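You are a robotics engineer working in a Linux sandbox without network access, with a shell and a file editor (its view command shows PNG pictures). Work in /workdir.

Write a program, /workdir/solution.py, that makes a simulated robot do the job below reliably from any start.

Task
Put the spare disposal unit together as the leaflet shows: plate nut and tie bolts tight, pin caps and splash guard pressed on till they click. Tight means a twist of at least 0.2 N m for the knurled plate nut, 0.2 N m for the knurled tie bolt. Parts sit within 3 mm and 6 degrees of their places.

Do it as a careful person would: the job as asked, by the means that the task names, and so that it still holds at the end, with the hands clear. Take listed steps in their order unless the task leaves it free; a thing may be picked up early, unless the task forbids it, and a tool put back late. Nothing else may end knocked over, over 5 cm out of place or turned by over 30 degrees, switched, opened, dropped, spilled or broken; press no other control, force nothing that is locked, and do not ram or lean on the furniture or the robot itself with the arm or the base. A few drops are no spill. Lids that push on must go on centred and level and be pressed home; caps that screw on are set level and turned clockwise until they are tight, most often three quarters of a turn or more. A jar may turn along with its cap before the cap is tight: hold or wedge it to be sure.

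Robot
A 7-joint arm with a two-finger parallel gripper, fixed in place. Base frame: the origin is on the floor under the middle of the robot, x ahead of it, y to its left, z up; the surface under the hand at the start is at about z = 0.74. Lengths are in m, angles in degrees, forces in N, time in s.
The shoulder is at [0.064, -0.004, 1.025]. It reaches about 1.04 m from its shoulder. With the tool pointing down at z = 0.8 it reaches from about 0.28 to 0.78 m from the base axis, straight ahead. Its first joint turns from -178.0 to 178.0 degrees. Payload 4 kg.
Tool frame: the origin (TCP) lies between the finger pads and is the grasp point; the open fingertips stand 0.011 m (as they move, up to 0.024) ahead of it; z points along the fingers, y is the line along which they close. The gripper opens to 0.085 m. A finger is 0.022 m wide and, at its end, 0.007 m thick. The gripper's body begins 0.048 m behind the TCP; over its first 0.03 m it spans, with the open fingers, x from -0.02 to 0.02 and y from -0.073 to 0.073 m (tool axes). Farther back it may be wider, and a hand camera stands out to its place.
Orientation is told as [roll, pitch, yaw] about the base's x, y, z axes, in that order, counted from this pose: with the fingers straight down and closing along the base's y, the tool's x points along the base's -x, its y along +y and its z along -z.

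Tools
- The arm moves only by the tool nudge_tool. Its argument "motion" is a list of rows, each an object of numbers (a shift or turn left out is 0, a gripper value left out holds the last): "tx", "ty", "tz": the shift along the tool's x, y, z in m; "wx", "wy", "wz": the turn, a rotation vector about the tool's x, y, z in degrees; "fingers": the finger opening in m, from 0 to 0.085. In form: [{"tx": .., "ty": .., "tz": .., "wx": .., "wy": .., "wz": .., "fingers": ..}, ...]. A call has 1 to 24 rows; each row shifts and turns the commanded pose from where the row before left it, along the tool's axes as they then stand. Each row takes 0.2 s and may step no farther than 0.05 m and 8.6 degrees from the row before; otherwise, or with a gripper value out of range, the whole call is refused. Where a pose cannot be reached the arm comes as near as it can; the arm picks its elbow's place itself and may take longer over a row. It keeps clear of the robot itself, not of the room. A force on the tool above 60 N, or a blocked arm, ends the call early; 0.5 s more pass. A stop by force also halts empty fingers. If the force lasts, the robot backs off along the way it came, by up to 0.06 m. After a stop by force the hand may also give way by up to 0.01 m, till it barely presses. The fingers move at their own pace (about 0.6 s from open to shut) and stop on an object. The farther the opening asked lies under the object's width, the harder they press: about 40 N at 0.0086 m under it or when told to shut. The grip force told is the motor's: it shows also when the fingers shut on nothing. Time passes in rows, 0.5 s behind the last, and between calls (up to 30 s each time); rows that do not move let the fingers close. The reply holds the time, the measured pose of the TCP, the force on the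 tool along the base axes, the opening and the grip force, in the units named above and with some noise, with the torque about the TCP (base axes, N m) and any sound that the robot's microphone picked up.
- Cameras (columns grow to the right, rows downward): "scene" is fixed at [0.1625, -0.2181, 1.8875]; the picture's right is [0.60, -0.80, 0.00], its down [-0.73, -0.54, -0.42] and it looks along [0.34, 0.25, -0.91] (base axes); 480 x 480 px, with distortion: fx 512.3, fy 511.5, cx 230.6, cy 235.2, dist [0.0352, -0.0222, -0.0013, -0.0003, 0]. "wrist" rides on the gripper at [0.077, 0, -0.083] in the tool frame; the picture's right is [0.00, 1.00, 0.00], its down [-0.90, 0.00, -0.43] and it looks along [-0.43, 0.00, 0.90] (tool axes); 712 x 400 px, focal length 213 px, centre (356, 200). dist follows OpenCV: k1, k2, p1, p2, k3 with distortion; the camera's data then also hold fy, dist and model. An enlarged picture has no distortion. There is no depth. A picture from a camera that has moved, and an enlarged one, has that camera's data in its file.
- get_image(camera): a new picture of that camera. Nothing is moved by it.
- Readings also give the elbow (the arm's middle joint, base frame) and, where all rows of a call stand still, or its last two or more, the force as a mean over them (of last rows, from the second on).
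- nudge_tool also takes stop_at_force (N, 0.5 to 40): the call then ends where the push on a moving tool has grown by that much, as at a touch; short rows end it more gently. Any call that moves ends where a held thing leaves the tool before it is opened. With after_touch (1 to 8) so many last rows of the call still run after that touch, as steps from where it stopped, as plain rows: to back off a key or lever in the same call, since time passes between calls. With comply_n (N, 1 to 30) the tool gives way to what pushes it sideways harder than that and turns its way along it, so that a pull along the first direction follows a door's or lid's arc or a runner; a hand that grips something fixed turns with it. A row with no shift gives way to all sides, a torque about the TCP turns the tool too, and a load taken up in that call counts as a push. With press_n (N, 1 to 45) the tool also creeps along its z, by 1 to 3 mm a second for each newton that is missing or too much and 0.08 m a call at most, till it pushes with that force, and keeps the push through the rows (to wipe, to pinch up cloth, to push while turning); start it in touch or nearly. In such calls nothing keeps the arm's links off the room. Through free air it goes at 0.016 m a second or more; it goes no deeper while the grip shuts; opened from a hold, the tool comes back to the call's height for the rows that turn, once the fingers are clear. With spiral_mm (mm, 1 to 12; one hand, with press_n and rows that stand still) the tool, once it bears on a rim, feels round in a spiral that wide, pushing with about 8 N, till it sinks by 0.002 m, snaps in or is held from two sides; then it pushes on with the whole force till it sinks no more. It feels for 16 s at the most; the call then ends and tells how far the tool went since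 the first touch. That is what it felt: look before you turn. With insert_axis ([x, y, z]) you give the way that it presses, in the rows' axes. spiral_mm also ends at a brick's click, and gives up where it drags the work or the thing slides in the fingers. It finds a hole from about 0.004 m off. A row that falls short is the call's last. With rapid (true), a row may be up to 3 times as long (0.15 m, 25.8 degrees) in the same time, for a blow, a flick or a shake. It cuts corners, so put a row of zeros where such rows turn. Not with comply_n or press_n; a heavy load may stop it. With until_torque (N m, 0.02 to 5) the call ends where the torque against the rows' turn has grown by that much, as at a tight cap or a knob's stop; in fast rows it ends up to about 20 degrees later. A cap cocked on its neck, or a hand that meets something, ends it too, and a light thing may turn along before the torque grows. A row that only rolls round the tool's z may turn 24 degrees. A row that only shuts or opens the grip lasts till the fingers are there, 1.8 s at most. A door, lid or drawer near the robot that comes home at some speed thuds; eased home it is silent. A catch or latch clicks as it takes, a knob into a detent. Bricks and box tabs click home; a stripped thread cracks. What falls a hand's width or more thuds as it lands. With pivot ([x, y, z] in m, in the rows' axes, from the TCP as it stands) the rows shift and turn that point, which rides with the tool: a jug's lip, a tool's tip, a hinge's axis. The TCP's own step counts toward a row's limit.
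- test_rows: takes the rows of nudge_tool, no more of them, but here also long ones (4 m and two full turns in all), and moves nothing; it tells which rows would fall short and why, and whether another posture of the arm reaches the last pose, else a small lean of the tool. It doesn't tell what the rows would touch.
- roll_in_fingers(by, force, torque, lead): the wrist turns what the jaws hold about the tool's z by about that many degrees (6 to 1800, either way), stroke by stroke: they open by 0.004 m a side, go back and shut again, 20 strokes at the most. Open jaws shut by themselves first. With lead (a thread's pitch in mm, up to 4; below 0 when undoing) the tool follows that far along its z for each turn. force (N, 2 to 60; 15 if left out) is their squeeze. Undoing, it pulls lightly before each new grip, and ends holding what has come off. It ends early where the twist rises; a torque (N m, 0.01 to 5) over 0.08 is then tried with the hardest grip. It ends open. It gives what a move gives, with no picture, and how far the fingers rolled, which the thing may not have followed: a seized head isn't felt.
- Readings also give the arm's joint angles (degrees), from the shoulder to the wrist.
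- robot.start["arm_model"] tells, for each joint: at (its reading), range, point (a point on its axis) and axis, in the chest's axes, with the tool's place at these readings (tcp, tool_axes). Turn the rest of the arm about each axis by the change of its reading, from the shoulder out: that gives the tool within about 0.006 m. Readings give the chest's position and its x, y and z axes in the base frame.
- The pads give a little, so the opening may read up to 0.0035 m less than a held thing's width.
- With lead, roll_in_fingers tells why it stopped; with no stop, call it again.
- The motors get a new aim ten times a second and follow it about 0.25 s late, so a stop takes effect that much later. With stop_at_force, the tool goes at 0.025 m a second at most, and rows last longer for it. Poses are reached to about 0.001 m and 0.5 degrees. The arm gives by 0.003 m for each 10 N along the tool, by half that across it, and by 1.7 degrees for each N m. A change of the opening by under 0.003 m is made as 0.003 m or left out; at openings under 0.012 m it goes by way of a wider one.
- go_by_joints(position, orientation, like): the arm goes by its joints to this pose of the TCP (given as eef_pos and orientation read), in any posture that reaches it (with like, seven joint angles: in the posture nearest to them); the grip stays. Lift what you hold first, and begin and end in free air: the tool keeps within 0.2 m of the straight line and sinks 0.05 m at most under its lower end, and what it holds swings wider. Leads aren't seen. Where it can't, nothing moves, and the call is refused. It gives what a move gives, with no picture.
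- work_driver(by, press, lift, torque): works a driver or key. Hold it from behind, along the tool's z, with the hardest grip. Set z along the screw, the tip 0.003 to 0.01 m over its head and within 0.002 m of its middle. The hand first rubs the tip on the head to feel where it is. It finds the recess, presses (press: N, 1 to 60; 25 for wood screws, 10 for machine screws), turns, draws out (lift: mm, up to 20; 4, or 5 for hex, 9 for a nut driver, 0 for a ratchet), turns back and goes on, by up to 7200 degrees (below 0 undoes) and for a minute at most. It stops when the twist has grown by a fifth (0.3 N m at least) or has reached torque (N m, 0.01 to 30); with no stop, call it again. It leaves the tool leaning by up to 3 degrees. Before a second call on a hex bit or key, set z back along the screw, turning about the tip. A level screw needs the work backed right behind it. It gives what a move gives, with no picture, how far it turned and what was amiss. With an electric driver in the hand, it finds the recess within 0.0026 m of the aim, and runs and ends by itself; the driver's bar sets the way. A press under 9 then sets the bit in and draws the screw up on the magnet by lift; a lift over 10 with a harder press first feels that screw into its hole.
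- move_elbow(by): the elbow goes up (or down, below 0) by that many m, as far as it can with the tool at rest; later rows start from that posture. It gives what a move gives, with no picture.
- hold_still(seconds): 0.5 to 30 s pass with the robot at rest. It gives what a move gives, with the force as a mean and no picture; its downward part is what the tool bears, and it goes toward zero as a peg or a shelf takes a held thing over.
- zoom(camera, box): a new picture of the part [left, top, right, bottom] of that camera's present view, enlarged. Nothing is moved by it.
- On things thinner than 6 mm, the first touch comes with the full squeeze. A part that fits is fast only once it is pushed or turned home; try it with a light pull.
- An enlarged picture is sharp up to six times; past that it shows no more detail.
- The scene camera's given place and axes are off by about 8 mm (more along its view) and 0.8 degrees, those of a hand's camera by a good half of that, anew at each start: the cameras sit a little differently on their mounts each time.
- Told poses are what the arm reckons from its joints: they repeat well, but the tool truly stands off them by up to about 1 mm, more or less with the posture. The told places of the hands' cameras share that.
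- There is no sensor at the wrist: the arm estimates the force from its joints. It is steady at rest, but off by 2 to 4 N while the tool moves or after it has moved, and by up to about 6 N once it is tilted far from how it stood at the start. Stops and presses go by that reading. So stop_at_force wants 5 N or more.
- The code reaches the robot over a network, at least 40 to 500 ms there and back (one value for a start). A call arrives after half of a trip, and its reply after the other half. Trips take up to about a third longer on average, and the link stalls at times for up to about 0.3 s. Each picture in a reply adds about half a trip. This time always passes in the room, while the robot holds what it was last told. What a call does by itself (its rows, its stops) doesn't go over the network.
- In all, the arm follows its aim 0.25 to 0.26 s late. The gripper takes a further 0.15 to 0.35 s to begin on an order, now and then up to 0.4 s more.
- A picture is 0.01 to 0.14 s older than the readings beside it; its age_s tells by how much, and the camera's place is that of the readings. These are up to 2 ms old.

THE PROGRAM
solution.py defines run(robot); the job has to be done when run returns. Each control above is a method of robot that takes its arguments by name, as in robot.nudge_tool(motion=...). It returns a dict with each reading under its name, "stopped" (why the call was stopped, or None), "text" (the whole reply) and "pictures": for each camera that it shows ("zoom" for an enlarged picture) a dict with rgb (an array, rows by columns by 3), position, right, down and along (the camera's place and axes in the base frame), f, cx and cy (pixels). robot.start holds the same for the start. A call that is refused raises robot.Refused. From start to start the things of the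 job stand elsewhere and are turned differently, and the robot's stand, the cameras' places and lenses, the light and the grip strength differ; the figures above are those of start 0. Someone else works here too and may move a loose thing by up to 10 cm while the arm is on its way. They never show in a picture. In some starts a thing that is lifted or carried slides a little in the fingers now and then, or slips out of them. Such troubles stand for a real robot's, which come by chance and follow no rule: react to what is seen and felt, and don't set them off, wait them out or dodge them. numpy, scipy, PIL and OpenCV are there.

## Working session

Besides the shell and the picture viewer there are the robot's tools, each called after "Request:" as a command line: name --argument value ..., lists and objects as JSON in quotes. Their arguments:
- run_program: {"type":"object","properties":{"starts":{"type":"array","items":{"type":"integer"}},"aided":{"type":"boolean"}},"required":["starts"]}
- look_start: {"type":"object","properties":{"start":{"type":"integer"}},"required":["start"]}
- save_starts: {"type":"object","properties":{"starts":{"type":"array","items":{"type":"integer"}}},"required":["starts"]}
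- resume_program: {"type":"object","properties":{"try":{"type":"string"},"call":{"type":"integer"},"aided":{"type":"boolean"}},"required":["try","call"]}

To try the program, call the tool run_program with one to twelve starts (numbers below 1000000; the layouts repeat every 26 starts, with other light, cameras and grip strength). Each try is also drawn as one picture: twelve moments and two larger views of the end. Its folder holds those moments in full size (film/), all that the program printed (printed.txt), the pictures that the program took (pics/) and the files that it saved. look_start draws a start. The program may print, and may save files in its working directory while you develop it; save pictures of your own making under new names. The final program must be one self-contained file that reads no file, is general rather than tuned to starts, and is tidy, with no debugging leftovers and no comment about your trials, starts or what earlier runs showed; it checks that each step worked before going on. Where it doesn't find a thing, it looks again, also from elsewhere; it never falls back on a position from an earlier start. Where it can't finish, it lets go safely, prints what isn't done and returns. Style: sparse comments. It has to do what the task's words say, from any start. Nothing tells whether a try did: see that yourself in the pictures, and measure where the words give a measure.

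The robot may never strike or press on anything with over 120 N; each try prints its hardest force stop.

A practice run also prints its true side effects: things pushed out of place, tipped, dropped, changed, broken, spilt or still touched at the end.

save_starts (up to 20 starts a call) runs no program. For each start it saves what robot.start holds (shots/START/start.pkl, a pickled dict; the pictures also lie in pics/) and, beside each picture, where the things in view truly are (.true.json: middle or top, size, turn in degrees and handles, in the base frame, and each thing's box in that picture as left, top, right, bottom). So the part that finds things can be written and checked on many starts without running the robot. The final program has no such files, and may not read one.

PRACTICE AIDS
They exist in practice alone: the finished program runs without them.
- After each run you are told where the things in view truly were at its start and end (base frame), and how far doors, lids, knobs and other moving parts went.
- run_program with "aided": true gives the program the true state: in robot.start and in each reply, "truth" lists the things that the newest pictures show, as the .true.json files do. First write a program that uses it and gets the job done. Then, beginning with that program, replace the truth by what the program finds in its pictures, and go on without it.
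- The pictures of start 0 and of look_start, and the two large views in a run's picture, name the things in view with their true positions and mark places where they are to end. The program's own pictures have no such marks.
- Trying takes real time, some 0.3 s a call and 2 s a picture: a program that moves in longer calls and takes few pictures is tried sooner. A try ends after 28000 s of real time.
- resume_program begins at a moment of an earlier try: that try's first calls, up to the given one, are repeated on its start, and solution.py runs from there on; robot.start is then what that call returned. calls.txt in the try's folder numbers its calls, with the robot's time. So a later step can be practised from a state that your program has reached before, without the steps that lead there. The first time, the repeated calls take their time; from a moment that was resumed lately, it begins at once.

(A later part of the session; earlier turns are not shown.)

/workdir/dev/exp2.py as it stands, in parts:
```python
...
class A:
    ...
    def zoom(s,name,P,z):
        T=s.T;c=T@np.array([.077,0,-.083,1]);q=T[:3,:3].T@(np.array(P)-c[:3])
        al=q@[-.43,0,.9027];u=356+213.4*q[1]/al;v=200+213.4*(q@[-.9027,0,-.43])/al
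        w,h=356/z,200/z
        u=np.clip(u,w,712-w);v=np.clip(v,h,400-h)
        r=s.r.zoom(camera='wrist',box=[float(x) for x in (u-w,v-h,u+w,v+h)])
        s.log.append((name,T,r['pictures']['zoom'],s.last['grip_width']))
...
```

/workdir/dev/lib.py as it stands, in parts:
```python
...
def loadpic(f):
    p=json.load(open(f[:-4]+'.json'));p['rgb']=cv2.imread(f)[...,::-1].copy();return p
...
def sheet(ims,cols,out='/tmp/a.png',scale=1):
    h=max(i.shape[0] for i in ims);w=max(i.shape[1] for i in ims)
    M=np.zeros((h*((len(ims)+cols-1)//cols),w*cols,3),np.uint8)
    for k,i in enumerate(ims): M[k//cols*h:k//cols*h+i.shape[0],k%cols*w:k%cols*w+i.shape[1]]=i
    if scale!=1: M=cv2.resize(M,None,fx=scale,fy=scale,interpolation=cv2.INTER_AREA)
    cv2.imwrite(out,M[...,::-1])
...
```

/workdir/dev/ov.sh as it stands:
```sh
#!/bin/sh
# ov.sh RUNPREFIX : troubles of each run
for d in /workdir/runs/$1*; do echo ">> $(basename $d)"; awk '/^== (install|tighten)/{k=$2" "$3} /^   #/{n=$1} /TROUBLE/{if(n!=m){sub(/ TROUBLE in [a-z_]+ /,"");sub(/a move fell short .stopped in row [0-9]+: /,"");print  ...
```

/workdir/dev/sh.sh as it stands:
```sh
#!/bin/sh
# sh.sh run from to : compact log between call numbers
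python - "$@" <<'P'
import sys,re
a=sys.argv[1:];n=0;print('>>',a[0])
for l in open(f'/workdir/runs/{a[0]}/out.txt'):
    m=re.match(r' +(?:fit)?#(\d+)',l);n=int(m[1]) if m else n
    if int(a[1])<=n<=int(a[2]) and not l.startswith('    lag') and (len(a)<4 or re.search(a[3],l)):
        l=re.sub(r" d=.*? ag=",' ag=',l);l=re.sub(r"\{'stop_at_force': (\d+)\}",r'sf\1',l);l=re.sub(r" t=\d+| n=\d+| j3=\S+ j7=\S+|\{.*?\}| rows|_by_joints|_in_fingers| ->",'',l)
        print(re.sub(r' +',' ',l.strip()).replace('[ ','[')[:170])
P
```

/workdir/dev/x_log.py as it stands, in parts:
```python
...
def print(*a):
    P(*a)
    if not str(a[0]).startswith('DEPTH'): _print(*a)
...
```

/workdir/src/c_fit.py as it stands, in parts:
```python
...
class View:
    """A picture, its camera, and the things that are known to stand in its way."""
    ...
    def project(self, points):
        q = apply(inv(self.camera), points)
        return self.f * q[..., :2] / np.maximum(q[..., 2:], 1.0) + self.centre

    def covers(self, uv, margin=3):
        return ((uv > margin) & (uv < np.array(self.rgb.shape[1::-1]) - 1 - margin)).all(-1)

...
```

Request:
run_program --starts '[20,21,22,23,24,25,84,85,92,96,97,79]' --aided false

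```text
start 20: the program ran to its end; ended at 1916 s after 574 calls; force stops 0; side effects: none; picture: runs/023_start20/film.png
truly, at the start (base frame, m): shaft seal middle [0.41, 0.574, 0.744], turned 119.0 degrees; turning plate middle [0.375, 0.294, 0.751], turned -3.0 degrees; swivel lug middle [0.388, 0.193, 0.745], turned -18.0 degrees; swivel lug middle [0.403, 0.144, 0.745], turned 179.0 degrees; slotted ring middle [0.467, 0.464, 0.757], turned -94.0 degrees; green gasket middle [0.61, 0.39, 0.755], turned -90.0 degrees; black hopper middle [0.53, -0.115, 0.783], turned -170.0 degrees; mounting ring middle [0.401, -0.316, 0.744], turned -89.0 degrees; knurled plate nut middle [0.703, 0.001, 0.75], turned -60.0 degrees; splash guard middle [0.577, -0.361, 0.748], turned 36.0 degrees; red pin cap middle [0.327, 0.431, 0.745], turned 160.0 degrees; red pin cap middle [0.457, 0.335, 0.745], turned -163.0 degrees; knurled tie bolt middle [0.474, 0.246, 0.748], turned 163.0 degrees; knurled tie bolt middle [0.36, 0.061, 0.748], turned -18.0 degrees; knurled tie bolt middle [0.741, -0.288, 0.748], turned 140.0 degrees; disposal unit motor middle [0.511, 0.095, 0.802], turned -90.0 degrees
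truly, at the end (base frame, m): turning plate middle [0.525, 0.1, 0.844], turned -91.0 degrees; swivel lug middle [0.526, 0.131, 0.842], turned -91.0 degrees; slotted ring middle [0.525, 0.1, 0.842], turned -135.0 degrees; green gasket middle [0.525, 0.101, 0.848], turned -140.0 degrees; black hopper middle [0.51, 0.1, 0.894], turned -91.0 degrees; mounting ring middle [0.526, 0.1, 0.909], turned -60.0 degrees; knurled plate nut middle [0.525, 0.1, 0.859], turned -56.0 degrees; splash guard middle [0.525, 0.1, 0.934], turned 75.0 degrees; red pin cap middle [0.526, 0.131, 0.853], turned 112.0 degrees; knurled tie bolt middle [0.565, 0.031, 0.88], turned 60.0 degrees; knurled tie bolt middle [0.565, 0.169, 0.88], turned 59.0 degrees; knurled tie bolt middle [0.445, 0.1, 0.88], turned -115.0 degrees; disposal unit motor middle [0.511, 0.095, 0.802], turned -90.0 degrees; bolt block middle [0.379, -0.1, 0.76], turned -90.0 degrees; leaflet middle [0.784, 0.316, 0.873], turned -90.0 degrees; ring rest middle [0.609, 0.389, 0.746], turned -88.0 degrees
The disposal unit is put together.

start 21: the program ran to its end; ended at 1572 s after 452 calls; force stops 0; side effects: none; picture: runs/023_start21/film.png
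truly, at the start (base frame, m): shaft seal middle [0.374, 0.303, 0.744], turned -93.0 degrees; turning plate middle [0.409, 0.081, 0.751], turned -13.0 degrees; swivel lug middle [0.479, 0.374, 0.745], turned -18.0 degrees; swivel lug middle [0.572, 0.259, 0.745], turned 164.0 degrees; slotted ring middle [0.504, 0.491, 0.757], turned 170.0 degrees; green gasket middle [0.654, 0.427, 0.755], turned -78.0 degrees; black hopper middle [0.632, -0.102, 0.783], turned -87.0 degrees; mounting ring middle [0.459, -0.309, 0.744], turned -62.0 degrees; knurled plate nut middle [0.739, 0.103, 0.75], turned -80.0 degrees; splash guard middle [0.759, -0.283, 0.748], turned -176.0 degrees; red pin cap middle [0.717, 0.162, 0.745], turned -103.0 degrees; red pin cap middle [0.632, 0.305, 0.745], turned -64.0 degrees; knurled tie bolt middle [0.443, -0.204, 0.748], turned -83.0 degrees; knurled tie bolt middle [0.494, -0.182, 0.748], turned -177.0 degrees; knurled tie bolt middle [0.49, -0.077, 0.748], turned 51.0 degrees; bolt block middle [0.43, -0.1, 0.76], turned -90.0 degrees
truly, at the end (base frame, m): turning plate middle [0.575, 0.1, 0.844], turned -89.0 degrees; swivel lug middle [0.575, 0.131, 0.842], turned -89.0 degrees; slotted ring middle [0.575, 0.1, 0.842], turned 136.0 degrees; green gasket middle [0.575, 0.101, 0.848], turned -111.0 degrees; black hopper middle [0.56, 0.101, 0.894], turned -90.0 degrees; mounting ring middle [0.577, 0.101, 0.909], turned -17.0 degrees; knurled plate nut middle [0.575, 0.101, 0.859], turned -90.0 degrees; splash guard middle [0.575, 0.101, 0.934], turned -148.0 degrees; red pin cap middle [0.575, 0.131, 0.853], turned -69.0 degrees; knurled tie bolt middle [0.614, 0.17, 0.88], turned 52.0 degrees; knurled tie bolt middle [0.495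, 0.1, 0.88], turned -144.0 degrees; knurled tie bolt middle [0.616, 0.032, 0.88], turned 48.0 degrees; disposal unit motor middle [0.561, 0.095, 0.802], turned -89.0 degrees; bolt block middle [0.43, -0.099, 0.76], turned -90.0 degrees
The disposal unit is put together.

start 22: the program ran to its end; ended at 1477 s after 475 calls; force stops 0; side effects: none; picture: runs/023_start22/film.png
truly, at the start (base frame, m): shaft seal middle [0.437, -0.004, 0.744], turned -5.0 degrees; turning plate middle [0.472, 0.22, 0.751], turned -11.0 degrees; swivel lug middle [0.444, 0.432, 0.745], turned 157.0 degrees; swivel lug middle [0.385, 0.105, 0.745], turned 110.0 degrees; slotted ring middle [0.422, 0.34, 0.757], turned -89.0 degrees; green gasket middle [0.623, 0.208, 0.755], turned -74.0 degrees; black hopper middle [0.668, -0.214, 0.783], turned 110.0 degrees; mounting ring middle [0.432, -0.399, 0.744], turned -78.0 degrees; knurled plate nut middle [0.533, 0.347, 0.75], turned -36.0 degrees; splash guard middle [0.682, -0.406, 0.748], turned -172.0 degrees; red pin cap middle [0.453, 0.118, 0.745], turned -95.0 degrees; red pin cap middle [0.379, 0.034, 0.745], turned -164.0 degrees; knurled tie bolt middle [0.439, -0.383, 0.753], turned -159.0 degrees; knurled tie bolt middle [0.486, -0.29, 0.748], turned 127.0 degrees; knurled tie bolt middle [0.454, -0.494, 0.748], turned 110.0 degrees; bolt block middle [0.43, -0.2, 0.76], turned -90.0 degrees
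truly, at the end (base frame, m): turning plate middle [0.575, 0.0, 0.844], turned -90.0 degrees; swivel lug middle [0.575, -0.03, 0.842], turned 90.0 degrees; slotted ring middle [0.575, 0.001, 0.842], turned -136.0 degrees; green gasket middle [0.574, 0.002, 0.848], turned -100.0 degrees; black hopper middle [0.582, 0.013, 0.895], turned 150.0 degrees; mounting ring middle [0.575, 0.001, 0.91], turned -3.0 degrees; knurled plate nut middle [0.575, 0.0, 0.859], turned -77.0 degrees; splash guard middle [0.575, 0.0, 0.934], turned -152.0 degrees; red pin cap middle [0.576, -0.031, 0.853], turned -112.0 degrees; knurled tie bolt middle [0.615, 0.069, 0.881], turned 44.0 degrees; knurled tie bolt middle [0.615, -0.069, 0.879], turned 2.0 degrees; knurled tie bolt middle [0.495, 0.0, 0.882], turned 180.0 degrees; disposal unit motor middle [0.561, -0.005, 0.802], turned -90.0 degrees; ring rest middle [0.623, 0.205, 0.746], turned -73.0 degrees; bolt block middle [0.43, -0.2, 0.76], turned -90.0 degrees; leaflet middle [0.842, 0.27, 0.873], turned -90.0 degrees
The disposal unit is put together.

start 23: the program ran to its end; ended at 1740 s after 513 calls; force stops 0; side effects: none; picture: runs/023_start23/film.png
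truly, at the start (base frame, m): shaft seal middle [0.278, -0.247, 0.744], turned -73.0 degrees; turning plate middle [0.376, -0.208, 0.751], turned -160.0 degrees; swivel lug middle [0.518, -0.383, 0.745], turned 85.0 degrees; swivel lug middle [0.435, -0.346, 0.745], turned 104.0 degrees; slotted ring middle [0.547, -0.09, 0.757], turned -140.0 degrees; green gasket middle [0.634, -0.227, 0.755], turned -139.0 degrees; black hopper middle [0.249, -0.616, 0.783], turned -136.0 degrees; mounting ring middle [-0.038, -0.612, 0.744], turned 175.0 degrees; knurled plate nut middle [0.158, -0.478, 0.75], turned -142.0 degrees; splash guard middle [0.115, -0.852, 0.748], turned -109.0 degrees; red pin cap middle [0.512, -0.269, 0.745], turned -17.0 degrees; red pin cap middle [0.262, -0.197, 0.745], turned 104.0 degrees; knurled tie bolt middle [0.123, -0.68, 0.748], turned 51.0 degrees; knurled tie bolt middle [0.217, -0.339, 0.748], turned 146.0 degrees; knurled tie bolt middle [0.067, -0.583, 0.748], turned -137.0 degrees; bolt block middle [0.092, -0.445, 0.76], turned -135.0 degrees
truly, at the end (base frame, m): turning plate middle [0.336, -0.407, 0.844], turned -134.0 degrees; swivel lug middle [0.358, -0.384, 0.842], turned 46.0 degrees; slotted ring middle [0.336, -0.406, 0.842], turned -180.0 degrees; green gasket middle [0.336, -0.405, 0.848], turned 175.0 degrees; black hopper middle [0.326, -0.396, 0.894], turned -135.0 degrees; mounting ring middle [0.337, -0.406, 0.909], turned -140.0 degrees; knurled plate nut middle [0.336, -0.406, 0.859], turned -137.0 degrees; splash guard middle [0.336, -0.407, 0.934], turned -62.0 degrees; red pin cap middle [0.357, -0.384, 0.853], turned -49.0 degrees; knurled tie bolt middle [0.279, -0.35, 0.88], turned 152.0 degrees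; knurled tie bolt middle [0.316, -0.484, 0.88], turned -52.0 degrees; knurled tie bolt middle [0.413, -0.385, 0.88], turned 24.0 degrees; disposal unit motor middle [0.322, -0.401, 0.802], turned -134.0 degrees; bolt block middle [0.092, -0.445, 0.76], turned -135.0 degrees; leaflet middle [0.715, -0.404, 0.873], turned -135.0 degrees
The disposal unit is put together.

start 24: the program ran to its end; ended at 1580 s after 491 calls; force stops 0; side effects: none; picture: runs/023_start24/film.png
truly, at the start (base frame, m): shaft seal middle [0.414, 0.206, 0.744], turned 134.0 degrees; turning plate middle [0.517, 0.213, 0.751], turned -105.0 degrees; swivel lug middle [0.453, 0.035, 0.745], turned 157.0 degrees; swivel lug middle [0.65, 0.154, 0.745], turned -8.0 degrees; slotted ring middle [0.509, 0.342, 0.757], turned -97.0 degrees; green gasket middle [0.657, 0.343, 0.755], turned -86.0 degrees; black hopper middle [0.657, -0.269, 0.783], turned -92.0 degrees; mounting ring middle [0.414, -0.373, 0.744], turned 171.0 degrees; knurled plate nut middle [0.8, -0.016, 0.75], turned -144.0 degrees; splash guard middle [0.598, -0.471, 0.748], turned 119.0 degrees; red pin cap middle [0.492, 0.11, 0.745], turned -111.0 degrees; red pin cap middle [0.598, 0.108, 0.745], turned -19.0 degrees; knurled tie bolt middle [0.512, -0.275, 0.748], turned 93.0 degrees; knurled tie bolt middle [0.473, -0.506, 0.748], turned -90.0 degrees; knurled tie bolt middle [0.52, -0.191, 0.748], turned 2.0 degrees; disposal unit motor middle [0.562, -0.005, 0.802], turned -90.0 degrees
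truly, at the end (base frame, m): turning plate middle [0.574, 0.001, 0.844], turned -90.0 degrees; swivel lug middle [0.575, 0.031, 0.842], turned 87.0 degrees; slotted ring middle [0.575, 0.0, 0.842], turned -135.0 degrees; green gasket middle [0.574, 0.001, 0.848], turned -156.0 degrees; black hopper middle [0.56, 0.0, 0.894], turned -91.0 degrees; mounting ring middle [0.575, 0.0, 0.909], turned -144.0 degrees; knurled plate nut middle [0.575, 0.0, 0.859], turned -154.0 degrees; splash guard middle [0.575, 0.0, 0.934], turned 163.0 degrees; red pin cap middle [0.575, 0.032, 0.853], turned 4.0 degrees; knurled tie bolt middle [0.615, 0.07, 0.88], turned 53.0 degrees; knurled tie bolt middle [0.495, 0.0, 0.88], turned -44.0 degrees; knurled tie bolt middle [0.615, -0.069, 0.88], turned 45.0 degrees; disposal unit motor middle [0.561, -0.005, 0.802], turned -90.0 degrees; bolt block middle [0.43, -0.2, 0.76], turned -90.0 degrees
The disposal unit is put together.

start 25: the program ran to its end; ended at 341 s after 165 calls; force stops 0; side effects: none; picture: runs/023_start25/film.png
truly, at the start (base frame, m): shaft seal middle [0.42, -0.085, 0.744], turned -17.0 degrees; turning plate middle [0.511, 0.178, 0.751], turned 5.0 degrees; swivel lug middle [0.453, 0.036, 0.745], turned 29.0 degrees; swivel lug middle [0.472, 0.415, 0.745], turned 105.0 degrees; slotted ring middle [0.483, 0.338, 0.757], turned 89.0 degrees; green gasket middle [0.687, 0.344, 0.755], turned -65.0 degrees; black hopper middle [0.681, -0.201, 0.783], turned -94.0 degrees; mounting ring middle [0.531, -0.419, 0.744], turned 84.0 degrees; knurled plate nut middle [0.679, 0.164, 0.75], turned -9.0 degrees; splash guard middle [0.738, -0.369, 0.748], turned 165.0 degrees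; red pin cap middle [0.446, -0.012, 0.745], turned -26.0 degrees; red pin cap middle [0.405, 0.325, 0.745], turned -88.0 degrees; knurled tie bolt middle [0.433, -0.267, 0.77], turned 81.0 degrees; knurled tie bolt middle [0.515, -0.352, 0.752], turned -156.0 degrees; knurled tie bolt middle [0.563, -0.149, 0.748], turned -68.0 degrees; bolt block middle [0.48, -0.2, 0.76], turned -90.0 degrees
truly, at the end (base frame, m): shaft seal middle [0.42, -0.085, 0.744], turned -17.0 degrees; turning plate middle [0.511, 0.178, 0.751], turned 5.0 degrees; swivel lug middle [0.453, 0.036, 0.745], turned 29.0 degrees; swivel lug middle [0.472, 0.415, 0.745], turned 105.0 degrees; slotted ring middle [0.483, 0.338, 0.757], turned 89.0 degrees; green gasket middle [0.687, 0.344, 0.755], turned -65.0 degrees; black hopper middle [0.681, -0.201, 0.783], turned -94.0 degrees; mounting ring middle [0.531, -0.419, 0.744], turned 84.0 degrees; knurled plate nut middle [0.679, 0.164, 0.75], turned -9.0 degrees; splash guard middle [0.738, -0.369, 0.748], turned 165.0 degrees; red pin cap middle [0.446, -0.012, 0.745], turned -26.0 degrees; red pin cap middle [0.405, 0.325, 0.745], turned -88.0 degrees; knurled tie bolt middle [0.433, -0.267, 0.77], turned 81.0 degrees; knurled tie bolt middle [0.515, -0.352, 0.752], turned -156.0 degrees; knurled tie bolt middle [0.563, -0.149, 0.748], turned -68.0 degrees; bolt block middle [0.48, -0.2, 0.76], turned -90.0 degrees
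Stopped, as it was not found. Not done: install the shaft seal, install the turning plate, install the plate nut, tighten the plate nut, install the swivel lug, install the pin cap, install the slotted ring, install the gasket, install the hopper, install the tie bolt, tighten the tie bolt, install the mounting ring, install the splash guard.

start 84: the program ran to its end; ended at 1599 s after 496 calls; force stops 0; side effects: none; picture: runs/023_start84/film.png
truly, at the start (base frame, m): shaft seal middle [0.484, 0.254, 0.744], turned -137.0 degrees; turning plate middle [0.445, 0.375, 0.751], turned 95.0 degrees; swivel lug middle [0.425, 0.527, 0.745], turned -48.0 degrees; swivel lug middle [0.364, 0.44, 0.745], turned -86.0 degrees; slotted ring middle [0.517, 0.517, 0.757], turned -167.0 degrees; green gasket middle [0.627, 0.334, 0.755], turned -68.0 degrees; black hopper middle [0.603, -0.151, 0.783], turned -97.0 degrees; mounting ring middle [0.448, -0.353, 0.744], turned -2.0 degrees; knurled plate nut middle [0.685, 0.218, 0.75], turned 33.0 degrees; splash guard middle [0.719, -0.328, 0.748], turned -90.0 degrees; red pin cap middle [0.631, 0.51, 0.745], turned -147.0 degrees; red pin cap middle [0.536, 0.209, 0.745], turned 117.0 degrees; knurled tie bolt middle [0.429, -0.232, 0.748], turned -61.0 degrees; knurled tie bolt middle [0.388, -0.095, 0.748], turned -170.0 degrees; knurled tie bolt middle [0.431, 0.063, 0.748], turned 33.0 degrees; bolt block middle [0.425, -0.094, 0.76], turned -83.0 degrees
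truly, at the end (base frame, m): turning plate middle [0.575, 0.1, 0.844], turned 90.0 degrees; swivel lug middle [0.575, 0.131, 0.842], turned -90.0 degrees; slotted ring middle [0.575, 0.1, 0.842], turned 150.0 degrees; green gasket middle [0.574, 0.101, 0.848], turned -102.0 degrees; black hopper middle [0.561, 0.101, 0.894], turned -90.0 degrees; mounting ring middle [0.575, 0.099, 0.909], turned 55.0 degrees; knurled plate nut middle [0.575, 0.1, 0.859], turned 5.0 degrees; splash guard middle [0.576, 0.1, 0.934], turned -58.0 degrees; red pin cap middle [0.575, 0.131, 0.853], turned -140.0 degrees; knurled tie bolt middle [0.615, 0.17, 0.88], turned 76.0 degrees; knurled tie bolt middle [0.495, 0.1, 0.88], turned -146.0 degrees; knurled tie bolt middle [0.615, 0.031, 0.88], turned 24.0 degrees; disposal unit motor middle [0.561, 0.095, 0.802], turned -90.0 degrees; bolt block middle [0.425, -0.094, 0.76], turned -83.0 degrees; ring rest middle [0.628, 0.332, 0.746], turned -70.0 degrees; leaflet middle [0.836, 0.351, 0.873], turned -90.0 degrees
The disposal unit is put together.

start 85: the program ran to its end; ended at 1770 s after 467 calls; force stops 0; side effects: none; picture: runs/023_start85/film.png
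truly, at the start (base frame, m): shaft seal middle [0.43, 0.124, 0.744], turned 80.0 degrees; turning plate middle [0.51, 0.209, 0.751], turned -92.0 degrees; swivel lug middle [0.377, 0.043, 0.745], turned -95.0 degrees; swivel lug middle [0.429, 0.073, 0.745], turned -174.0 degrees; slotted ring middle [0.5, 0.412, 0.757], turned -9.0 degrees; green gasket middle [0.65, 0.287, 0.755], turned -94.0 degrees; black hopper middle [0.764, -0.16, 0.783], turned 103.0 degrees; mounting ring middle [0.496, -0.41, 0.744], turned 6.0 degrees; knurled plate nut middle [0.415, 0.177, 0.75], turned 134.0 degrees; splash guard middle [0.716, -0.398, 0.748], turned -65.0 degrees; red pin cap middle [0.409, 0.439, 0.745], turned -60.0 degrees; red pin cap middle [0.418, 0.255, 0.745], turned -35.0 degrees; knurled tie bolt middle [0.379, -0.35, 0.748], turned 67.0 degrees; knurled tie bolt middle [0.42, -0.04, 0.748], turned 127.0 degrees; knurled tie bolt middle [0.534, -0.297, 0.748], turned 166.0 degrees; disposal unit motor middle [0.562, -0.005, 0.802], turned -90.0 degrees
truly, at the end (base frame, m): turning plate middle [0.575, 0.0, 0.844], turned -91.0 degrees; swivel lug middle [0.576, 0.031, 0.842], turned -91.0 degrees; slotted ring middle [0.575, 0.0, 0.842], turned -45.0 degrees; green gasket middle [0.574, 0.001, 0.848], turned -129.0 degrees; black hopper middle [0.583, 0.014, 0.894], turned 150.0 degrees; mounting ring middle [0.576, 0.002, 0.909], turned 52.0 degrees; knurled plate nut middle [0.575, 0.0, 0.859], turned 91.0 degrees; splash guard middle [0.575, 0.001, 0.934], turned -11.0 degrees; red pin cap middle [0.576, 0.031, 0.853], turned -112.0 degrees; knurled tie bolt middle [0.495, 0.0, 0.88], turned -162.0 degrees; knurled tie bolt middle [0.615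, -0.069, 0.88], turned -48.0 degrees; knurled tie bolt middle [0.615, 0.069, 0.88], turned 11.0 degrees; disposal unit motor middle [0.562, -0.005, 0.802], turned -90.0 degrees; bolt block middle [0.43, -0.2, 0.76], turned -90.0 degrees; ring rest middle [0.651, 0.285, 0.746], turned -96.0 degrees
The disposal unit is put together.

start 92: the program ran to its end; ended at 739 s after 389 calls; force stops 0; side effects: none; picture: runs/023_start92/film.png
truly, at the start (base frame, m): shaft seal middle [0.264, 0.336, 0.744], turned 141.0 degrees; turning plate middle [0.2, 0.455, 0.751], turned -106.0 degrees; swivel lug middle [0.473, 0.239, 0.745], turned -123.0 degrees; swivel lug middle [0.002, 0.67, 0.745], turned -81.0 degrees; slotted ring middle [0.104, 0.593, 0.757], turned -51.0 degrees; green gasket middle [0.284, 0.626, 0.755], turned -30.0 degrees; black hopper middle [0.672, 0.369, 0.783], turned 22.0 degrees; mounting ring middle [0.589, 0.026, 0.744], turned -27.0 degrees; knurled plate nut middle [0.164, 0.356, 0.75], turned -86.0 degrees; splash guard middle [0.743, 0.093, 0.748], turned -152.0 degrees; red pin cap middle [-0.043, 0.571, 0.745], turned 26.0 degrees; red pin cap middle [0.085, 0.483, 0.745], turned 143.0 degrees; knurled tie bolt middle [0.492, 0.491, 0.748], turned 64.0 degrees; knurled tie bolt middle [0.588, 0.159, 0.748], turned -127.0 degrees; knurled tie bolt middle [0.527, 0.084, 0.748], turned 122.0 degrees; bolt block middle [0.445, 0.163, 0.76], turned -45.0 degrees
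truly, at the end (base frame, m): turning plate middle [0.407, 0.406, 0.844], turned -45.0 degrees; swivel lug middle [0.473, 0.239, 0.745], turned -123.0 degrees; swivel lug middle [0.002, 0.67, 0.745], turned -81.0 degrees; slotted ring middle [0.104, 0.593, 0.757], turned -51.0 degrees; green gasket middle [0.284, 0.626, 0.755], turned -30.0 degrees; black hopper middle [0.672, 0.369, 0.783], turned 22.0 degrees; mounting ring middle [0.589, 0.026, 0.744], turned -27.0 degrees; knurled plate nut middle [-0.099, 0.162, 0.059], turned 11.0 degrees; splash guard middle [0.743, 0.093, 0.748], turned -152.0 degrees; red pin cap middle [-0.043, 0.571, 0.745], turned 26.0 degrees; red pin cap middle [0.085, 0.483, 0.745], turned 143.0 degrees; knurled tie bolt middle [0.329, 0.347, 0.748], turned 12.0 degrees; knurled tie bolt middle [0.612, 0.246, 0.748], turned -124.0 degrees; knurled tie bolt middle [0.527, 0.084, 0.748], turned 122.0 degrees; disposal unit motor middle [0.401, 0.393, 0.802], turned -45.0 degrees; bolt block middle [0.445, 0.163, 0.76], turned -45.0 degrees
Stopped, as a move fell short (stopped in row 3: the held thing left the tool; the commanded pose is now the measured one). Not done: install the plate nut, tighten the plate nut, install the swivel lug, install the pin cap, install the slotted ring, install the gasket, install the hopper, install the tie bolt, tighten the tie bolt, install the mounting ring, install the splash guard.

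start 96: the program ran to its end; ended at 1626 s after 562 calls; force stops 0; side effects: none; picture: runs/023_start96/film.png
truly, at the start (base frame, m): shaft seal middle [0.023, 0.618, 0.744], turned 44.0 degrees; turning plate middle [0.21, 0.427, 0.751], turned 82.0 degrees; swivel lug middle [0.144, 0.577, 0.745], turned 96.0 degrees; slotted ring middle [0.001, 0.753, 0.757], turned -151.0 degrees; green gasket middle [0.178, 0.807, 0.755], turned -36.0 degrees; black hopper middle [0.494, 0.398, 0.783], turned 139.0 degrees; mounting ring middle [0.597, 0.187, 0.744], turned -78.0 degrees; knurled plate nut middle [0.251, 0.62, 0.75], turned 136.0 degrees; splash guard middle [0.751, 0.327, 0.748], turned 177.0 degrees; red pin cap middle [0.191, 0.603, 0.745], turned 148.0 degrees; red pin cap middle [0.072, 0.61, 0.745], turned -143.0 degrees; knurled tie bolt middle [0.474, 0.147, 0.748], turned -127.0 degrees; knurled tie bolt middle [0.535, 0.197, 0.752], turned -101.0 degrees; knurled tie bolt middle [0.314, 0.314, 0.748], turned -152.0 degrees; disposal unit motor middle [0.33, 0.535, 0.802], turned -45.0 degrees; bolt block middle [0.389, 0.317, 0.76], turned -42.0 degrees
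truly, at the end (base frame, m): turning plate middle [0.336, 0.549, 0.844], turned 135.0 degrees; swivel lug middle [0.357, 0.527, 0.842], turned 136.0 degrees; slotted ring middle [0.336, 0.549, 0.842], turned -180.0 degrees; green gasket middle [0.335, 0.548, 0.848], turned -51.0 degrees; black hopper middle [0.333, 0.563, 0.895], turned -165.0 degrees; mounting ring middle [0.338, 0.548, 0.91], turned -33.0 degrees; knurled plate nut middle [0.336, 0.548, 0.859], turned 152.0 degrees; splash guard middle [0.338, 0.548, 0.935], turned -149.0 degrees; red pin cap middle [0.358, 0.527, 0.853], turned -173.0 degrees; knurled tie bolt middle [0.279, 0.492, 0.882], turned -110.0 degrees; knurled tie bolt middle [0.315, 0.626, 0.882], turned -65.0 degrees; knurled tie bolt middle [0.413, 0.528, 0.879], turned 41.0 degrees; disposal unit motor middle [0.33, 0.535, 0.802], turned -45.0 degrees; bolt block middle [0.389, 0.317, 0.76], turned -42.0 degrees; leaflet middle [0.345, 0.918, 0.873], turned -47.0 degrees; ring rest middle [0.177, 0.808, 0.746], turned -36.0 degrees
The disposal unit is put together.

start 97: the program ran to its end; ended at 1834 s after 560 calls; force stops 0; side effects: none; picture: runs/023_start97/film.png
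truly, at the start (base frame, m): shaft seal middle [0.273, 0.402, 0.744], turned -50.0 degrees; turning plate middle [0.316, 0.494, 0.751], turned -88.0 degrees; swivel lug middle [0.301, 0.66, 0.745], turned 86.0 degrees; swivel lug middle [0.518, 0.418, 0.745], turned 1.0 degrees; slotted ring middle [0.334, 0.796, 0.757], turned 113.0 degrees; green gasket middle [0.503, 0.63, 0.755], turned -93.0 degrees; black hopper middle [0.588, 0.114, 0.783], turned -10.0 degrees; mounting ring middle [0.346, -0.056, 0.744], turned 111.0 degrees; knurled plate nut middle [0.575, 0.283, 0.75], turned -109.0 degrees; splash guard middle [0.517, -0.07, 0.748], turned 170.0 degrees; red pin cap middle [0.234, 0.691, 0.745], turned -36.0 degrees; red pin cap middle [0.366, 0.643, 0.745], turned -102.0 degrees; knurled tie bolt middle [0.353, 0.144, 0.748], turned 150.0 degrees; knurled tie bolt middle [0.421, 0.464, 0.748], turned -100.0 degrees; knurled tie bolt middle [0.236, -0.019, 0.748], turned -17.0 degrees; disposal unit motor middle [0.411, 0.345, 0.802], turned -90.0 degrees
truly, at the end (base frame, m): turning plate middle [0.426, 0.351, 0.844], turned -89.0 degrees; slotted ring middle [0.426, 0.351, 0.842], turned 90.0 degrees; green gasket middle [0.425, 0.351, 0.848], turned -90.0 degrees; black hopper middle [0.434, 0.337, 0.894], turned 30.0 degrees; mounting ring middle [0.426, 0.351, 0.909], turned -174.0 degrees; knurled plate nut middle [0.425, 0.35, 0.859], turned -105.0 degrees; splash guard middle [0.426, 0.35, 0.934], turned -149.0 degrees; knurled tie bolt middle [0.465, 0.42, 0.88], turned -136.0 degrees; knurled tie bolt middle [0.465, 0.281, 0.88], turned 0.0 degrees; knurled tie bolt middle [0.345, 0.35, 0.88], turned 69.0 degrees; disposal unit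 motor middle [0.412, 0.345, 0.802], turned -90.0 degrees; bolt block middle [0.28, 0.15, 0.76], turned -90.0 degrees; ring rest middle [0.502, 0.63, 0.746], turned -93.0 degrees
The disposal unit is put together.

start 79: the program ran to its end; ended at 1931 s after 570 calls; force stops 0; side effects: none; picture: runs/023_start79/film.png
truly, at the start (base frame, m): shaft seal middle [0.449, 0.476, 0.744], turned -37.0 degrees; turning plate middle [0.394, 0.194, 0.751], turned -95.0 degrees; swivel lug middle [0.542, 0.46, 0.745], turned 152.0 degrees; swivel lug middle [0.649, -0.037, 0.745], turned 61.0 degrees; slotted ring middle [0.446, 0.32, 0.757], turned -84.0 degrees; green gasket middle [0.596, 0.312, 0.755], turned -93.0 degrees; black hopper middle [0.726, -0.176, 0.783], turned 87.0 degrees; mounting ring middle [0.4, -0.436, 0.744], turned 5.0 degrees; knurled plate nut middle [0.46, 0.415, 0.75], turned 53.0 degrees; splash guard middle [0.624, -0.433, 0.748], turned -151.0 degrees; red pin cap middle [0.519, 0.416, 0.745], turned -114.0 degrees; red pin cap middle [0.339, 0.273, 0.745], turned -29.0 degrees; knurled tie bolt middle [0.453, -0.298, 0.748], turned -79.0 degrees; knurled tie bolt middle [0.309, -0.278, 0.748], turned 2.0 degrees; knurled tie bolt middle [0.424, -0.489, 0.752], turned 13.0 degrees; disposal unit motor middle [0.512, -0.005, 0.802], turned -90.0 degrees
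truly, at the end (base frame, m): turning plate middle [0.525, 0.0, 0.844], turned -90.0 degrees; swivel lug middle [0.525, 0.031, 0.842], turned 90.0 degrees; slotted ring middle [0.525, 0.001, 0.842], turned -120.0 degrees; green gasket middle [0.525, 0.002, 0.848], turned -141.0 degrees; black hopper middle [0.533, 0.013, 0.894], turned 150.0 degrees; mounting ring middle [0.525, 0.0, 0.909], turned 63.0 degrees; knurled plate nut middle [0.525, 0.0, 0.859], turned -1.0 degrees; splash guard middle [0.525, 0.0, 0.934], turned -105.0 degrees; red pin cap middle [0.525, 0.031, 0.853], turned -69.0 degrees; knurled tie bolt middle [0.565, -0.069, 0.88], turned -127.0 degrees; knurled tie bolt middle [0.565, 0.069, 0.88], turned 37.0 degrees; knurled tie bolt middle [0.445, 0.0, 0.88], turned 62.0 degrees; disposal unit motor middle [0.512, -0.005, 0.802], turned -90.0 degrees; bolt block middle [0.38, -0.2, 0.76], turned -90.0 degrees
The disposal unit is put together.
```

```bash
cd /workdir/dev; ./ov.sh 023 24; ./sh.sh 023_start25 0 170 'stock|calib|==|sure|recognise|confirm' | head -50
```

```text
>> 023_start20
#232 install gasket : the held thing left the tool; the commanded pose i
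#242 install gasket : it lies otherwise than it seemed
#253 install gasket : the held thing left the tool; the commanded pose i
#267 install gasket : the fingers did not close on it
#342 regrasp bolt
#565 press guard
The disposal unit is put together.
END real 2640.6348128318787 cpu 183.229316974
>> 023_start21
#443 press guard
The disposal unit is put together.
END real 2101.501858472824 cpu 106.209965058
>> 023_start22
#286 install bolt : it lies otherwise than it seemed
#369 tighten bolt : it did not come tight
#466 press guard
The disposal unit is put together.
END real 2081.6902956962585 cpu 107.143667767
>> 023_start23
#110 install lug : it is not where it was
#137 regrasp lug
#153 install lug : it had to be moved first
#158 regrasp lug
#360 regrasp bolt
#504 press guard
The disposal unit is put together.
END real 2458.2223196029663 cpu 113.653857448
>> 023_start24
#353 install bolt : the held thing left the tool; the commanded pose i
#481 press guard
The disposal unit is put together.
END real 2246.212688446045 cpu 112.988821035
>> 023_start25
#162  : it was not found
Stopped, as it was not found. Not done: install the shaft se
END real 607.1781232357025 cpu 182.853141815
>> 023_start79
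#70 install seal : the hand has no room there
#402 install bolt : it slipped out of the fingers
#404 install bolt : it is not seen in its place
#534 install guard : the held thing left the tool; the commanded pose i
#561 press guard
The disposal unit is put together.
END real 2641.4484539031982 cpu 133.95388705
>> 023_start84
#257 regrasp bolt
#329 install bolt : it had to be moved first
#487 press guard
The disposal unit is put together.
END real 2222.42249917984 cpu 125.10193035
>> 023_start85
#257 regrasp bolt
#458 press guard
The disposal unit is put together.
END real 2704.928027868271 cpu 109.542449427
>> 023_start92
#84 install nut : the held thing left the tool; the commanded pose i
#143 regrasp nut
#149 install nut : it is not where it was
#161 regrasp nut
#197 install nut : it had to be moved first
#202 regrasp nut
#209 install nut : it is not where it was
#215 regrasp nut
#222 install nut : it is not where it was
#249 regrasp nut
#265 install nut : it had to be moved first
#270 regrasp nut
#278 install nut : it lies otherwise than it seemed
#343 install nut : it does not go into its place
#354 install nut : it is not where it was
#375 regrasp nut
#385 install nut : the held thing left the tool; the commanded pose i
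Stopped, as a move fell short (stopped in row 3: the held th
END real 941.018609046936 cpu 134.674261482
>> 023_start96
#69 install seal : the hand has no room there
#347 regrasp bolt
#484 tighten bolt : it did not come tight
#553 press guard
The disposal unit is put together.
END real 2141.398427248001 cpu 110.089833001
>> 023_start97
#334 regrasp bolt
#548 press guard
The disposal unit is put together.
END real 2698.2172503471375 cpu 115.745923203
>> 023_start25
stock 14.5s motor[633 -7 802] missing ['hopper', 'block', 'guard', 'gasket', 'ring', 'mount', 'plate', 'bolt', 'nut', 'seal', 'cap', 'lug']
calib [-1.49 -3.43 1.82] [-0.18 -0.27 -0.04] [625.02 0.07 740. ] tilt 0.0 yaw -90.2
stock 5.7s gasket[687 343 755] rack[687 343 746] missing ['hopper', 'block', 'guard', 'ring', 'mount', 'plate', 'bolt', 'nut', 'seal', 'cap', 'lug']
stock 217.7s leaflet[881 289 870] hopper[702 -216 783] block[480 -200 760] guard[737 -370 748] ring[483 338 758] mount[531 -419 744] plate[511 177 751] bolt[515 -351 748]
stock 17.0s missing ['bolt']
stock 15.3s missing ['bolt']
== search bolt (call 78, real 389)
fit#83 confirm bolt [733.76 -176.92 829.03] tilt 82.9 yaw 96.7 ag=0.15
sure 0.20
fit#84 confirm bolt [670.63 -143.34 742.59] tilt 82.6 yaw 4.6 ag=0.17
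sure 0.22
fit#85 confirm bolt [606.24 78.1 742.59] tilt 82.6 yaw -20.6 ag=0.09
sure 0.14
fit#89 confirm bolt [804.59 157.69 742.59] tilt 82.6 yaw -92.6 ag=0.40
sure 0.31
fit#90 confirm bolt [687.27 -5.5 828.3 ] tilt 82.3 yaw 103.3 ag=0.24
sure 0.23
fit#94 confirm bolt [567.77 -31.03 742.59] tilt 82.6 yaw 85.4 ag=0.09
sure -0.06
fit#101 confirm bolt [684.34 -51.78 742.59] tilt 82.6 yaw -171.5 ag=0.09
sure 0.14
fit#102 confirm bolt [598.95 -62.49 742.6 ] tilt 82.6 yaw 5.4 ag=0.11
sure 0.16
fit#103 confirm bolt [678.77 -345.89 795.12] tilt 82.6 yaw 71.7 ag=0.19
sure 0.04
fit#108 confirm bolt [528.05 -390.09 753.98] tilt 84.6 yaw 114.3 ag=0.41
sure 0.43
fit#112 confirm bolt [601.29 -132.82 747.3 ] tilt 80.9 yaw -158.3 ag=0.60
sure 0.65
fit#113 confirm bolt [530.55 -389.02 756.44] tilt 87.3 yaw 114.5 ag=0.53
sure 0.58
fit#117 confirm bolt [500.45 -228.71 742.59] tilt 82.6 yaw 75.4 ag=0.12
sure -0.03
fit#127 confirm bolt [364.32 396.48 742.59] tilt 82.6 yaw -56.2 ag=0.17
sure 0.22
fit#134 confirm bolt [509.9 568.88 742.58] tilt 82.6 yaw 90.6 ag=0.27
sure 0.32
fit#141 confirm bolt [682.95 475.5 746.12] tilt 81.5 yaw -93.2 ag=0.30
sure 0.15
fit#142 confirm bolt [652.5 366.29 741.33] tilt 67.6 yaw -135.6 ag=0.29
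sure 0.34
fit#143 confirm bolt [768.06 290.56 742.58] tilt 82.6 yaw -169.4 ag=0.15
sure 0.20
fit#147 confirm bolt [645.68 64.25 742.58] tilt 82.6 yaw -48.3 ag=0.07
sure 0.12
fit#148 confirm bolt [664.21 69.1 842.04] tilt 3.8 yaw -90.1 ag=0.16
sure 0.21
fit#152 confirm bolt [508.42 -196.29 742.57] tilt 82.6 yaw 86.6 ag=0.23
sure 0.04
```

View /workdir/runs/023_start25/film.png

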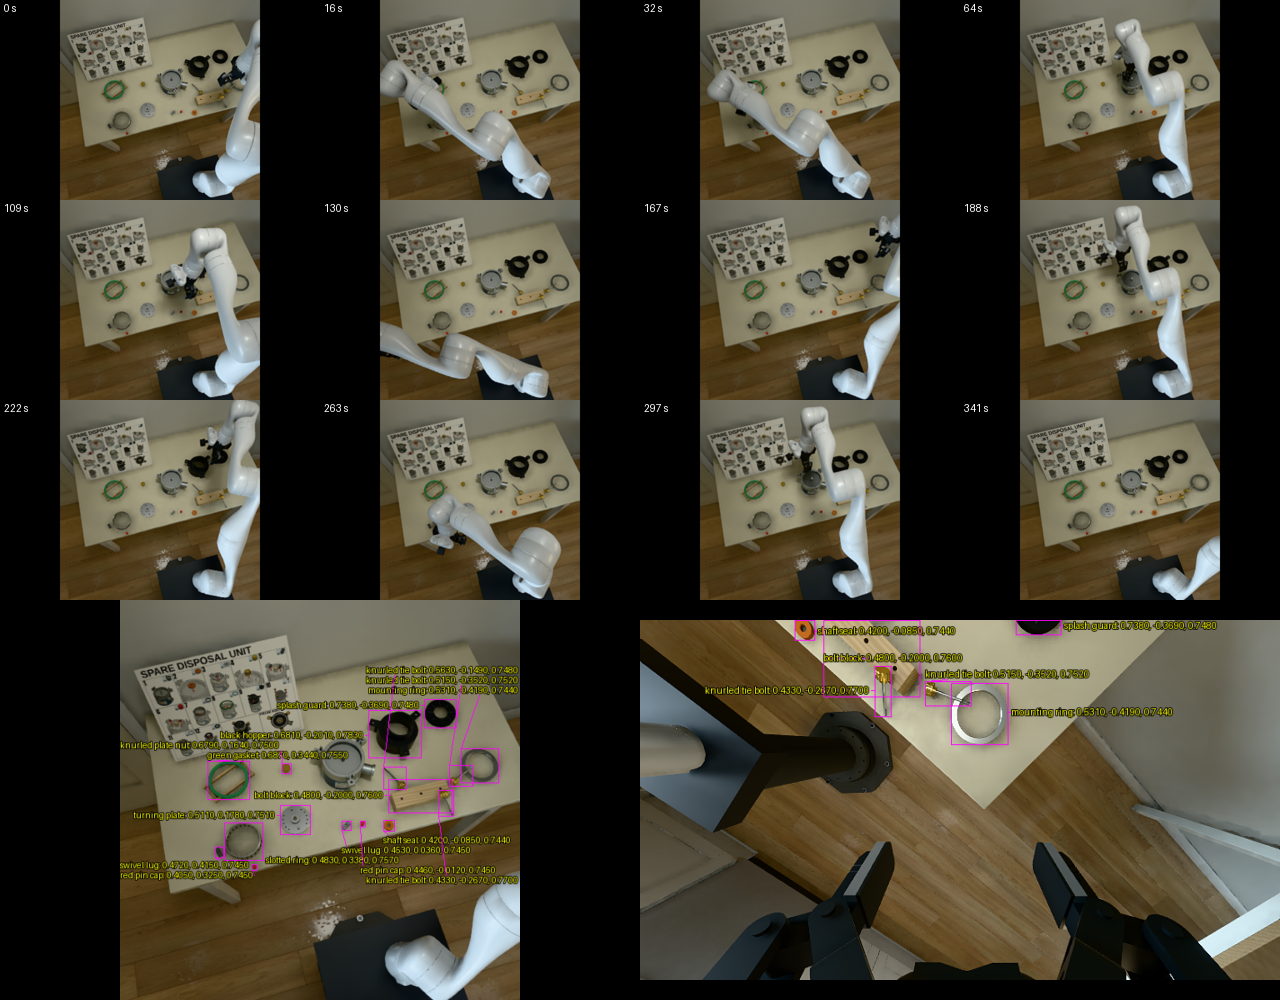

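```bash
cd /workdir/dev; ls ../runs/023_start25/pics | head -70 | tr '\n' ' '; cat > /tmp/t.py <<'E'
from lib import *
ims=[]
for f in sorted(glob.glob('/workdir/runs/023_start25/pics/*zoom.png')):
    v=View(loadpic(f));uv=v.project(np.array([433,-267,770.]))
    if v.covers(uv,40):
        d=np.linalg.norm(v.camera[:3,3]-[433,-267,770]);s=v.f/d
        print(f[-12:],uv,s)
        M=np.array([[3/s,0,200-3/s*uv[0]],[0,3/s,200-3/s*uv[1]]]);ims.append(cv2.warpAffine(v.rgb,M,(400,400),flags=cv2.INTER_CUBIC))
sheet(ims[:12],4)
E
PYTHONPATH=.:$PYTHONPATH python /tmp/t.py
```

```text
000_scene.json 000_scene.png 000_wrist.json 000_wrist.png 004_zoom.json 004_zoom.png 008_zoom.json 008_zoom.png 012_zoom.json 012_zoom.png 015_zoom.json 015_zoom.png 019_zoom.json 019_zoom.png 022_zoom.json 022_zoom.png 026_zoom.json 026_zoom.png 031_zoom.json 031_zoom.png 035_zoom.json 035_zoom.png 039_zoom.json 039_zoom.png 043_zoom.json 043_zoom.png 048_zoom.json 048_zoom.png 052_zoom.json 052_zoom.png 055_zoom.json 055_zoom.png 059_zoom.json 059_zoom.png 062_zoom.json 062_zoom.png 066_zoom.json 066_zoom.png 069_zoom.json 069_zoom.png 073_zoom.json 073_zoom.png 076_zoom.json 076_zoom.png 080_zoom.json 080_zoom.png 083_zoom.json 083_zoom.png 087_zoom.json 087_zoom.png 090_zoom.json 090_zoom.png 093_zoom.json 093_zoom.png 098_zoom.json 098_zoom.png 099_zoom.json 099_zoom.png 100_zoom.json 100_zoom.png 102_zoom.json 102_zoom.png 105_zoom.json 105_zoom.png 106_zoom.json 106_zoom.png 108_zoom.json 108_zoom.png 111_zoom.json 111_zoom.png 004_zoom.png [438.41 303.62] 0.9707118714343793
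008_zoom.png [437.48 133.12] 0.9956106836608352
048_zoom.png [408.43  70.45] 0.9847504633484934
052_zoom.png [411.68 254.16] 1.0060538231325034
090_zoom.png [217.79 253.  ] 0.9607046794229522
093_zoom.png [190.69  72.74] 0.934616789095726
128_zoom.png [414.56 153.53] 1.3494933135984146
132_zoom.png [402.78 272.73] 1.3356757460986426
183_zoom.png [161.54 273.28] 1.2108901934265361
186_zoom.png [205.04 266.04] 3.7958530054532678
188_zoom.png [290.74 280.44] 3.7958530054532678
191_zoom.png [132.96  49.95] 1.1879010975837978
```

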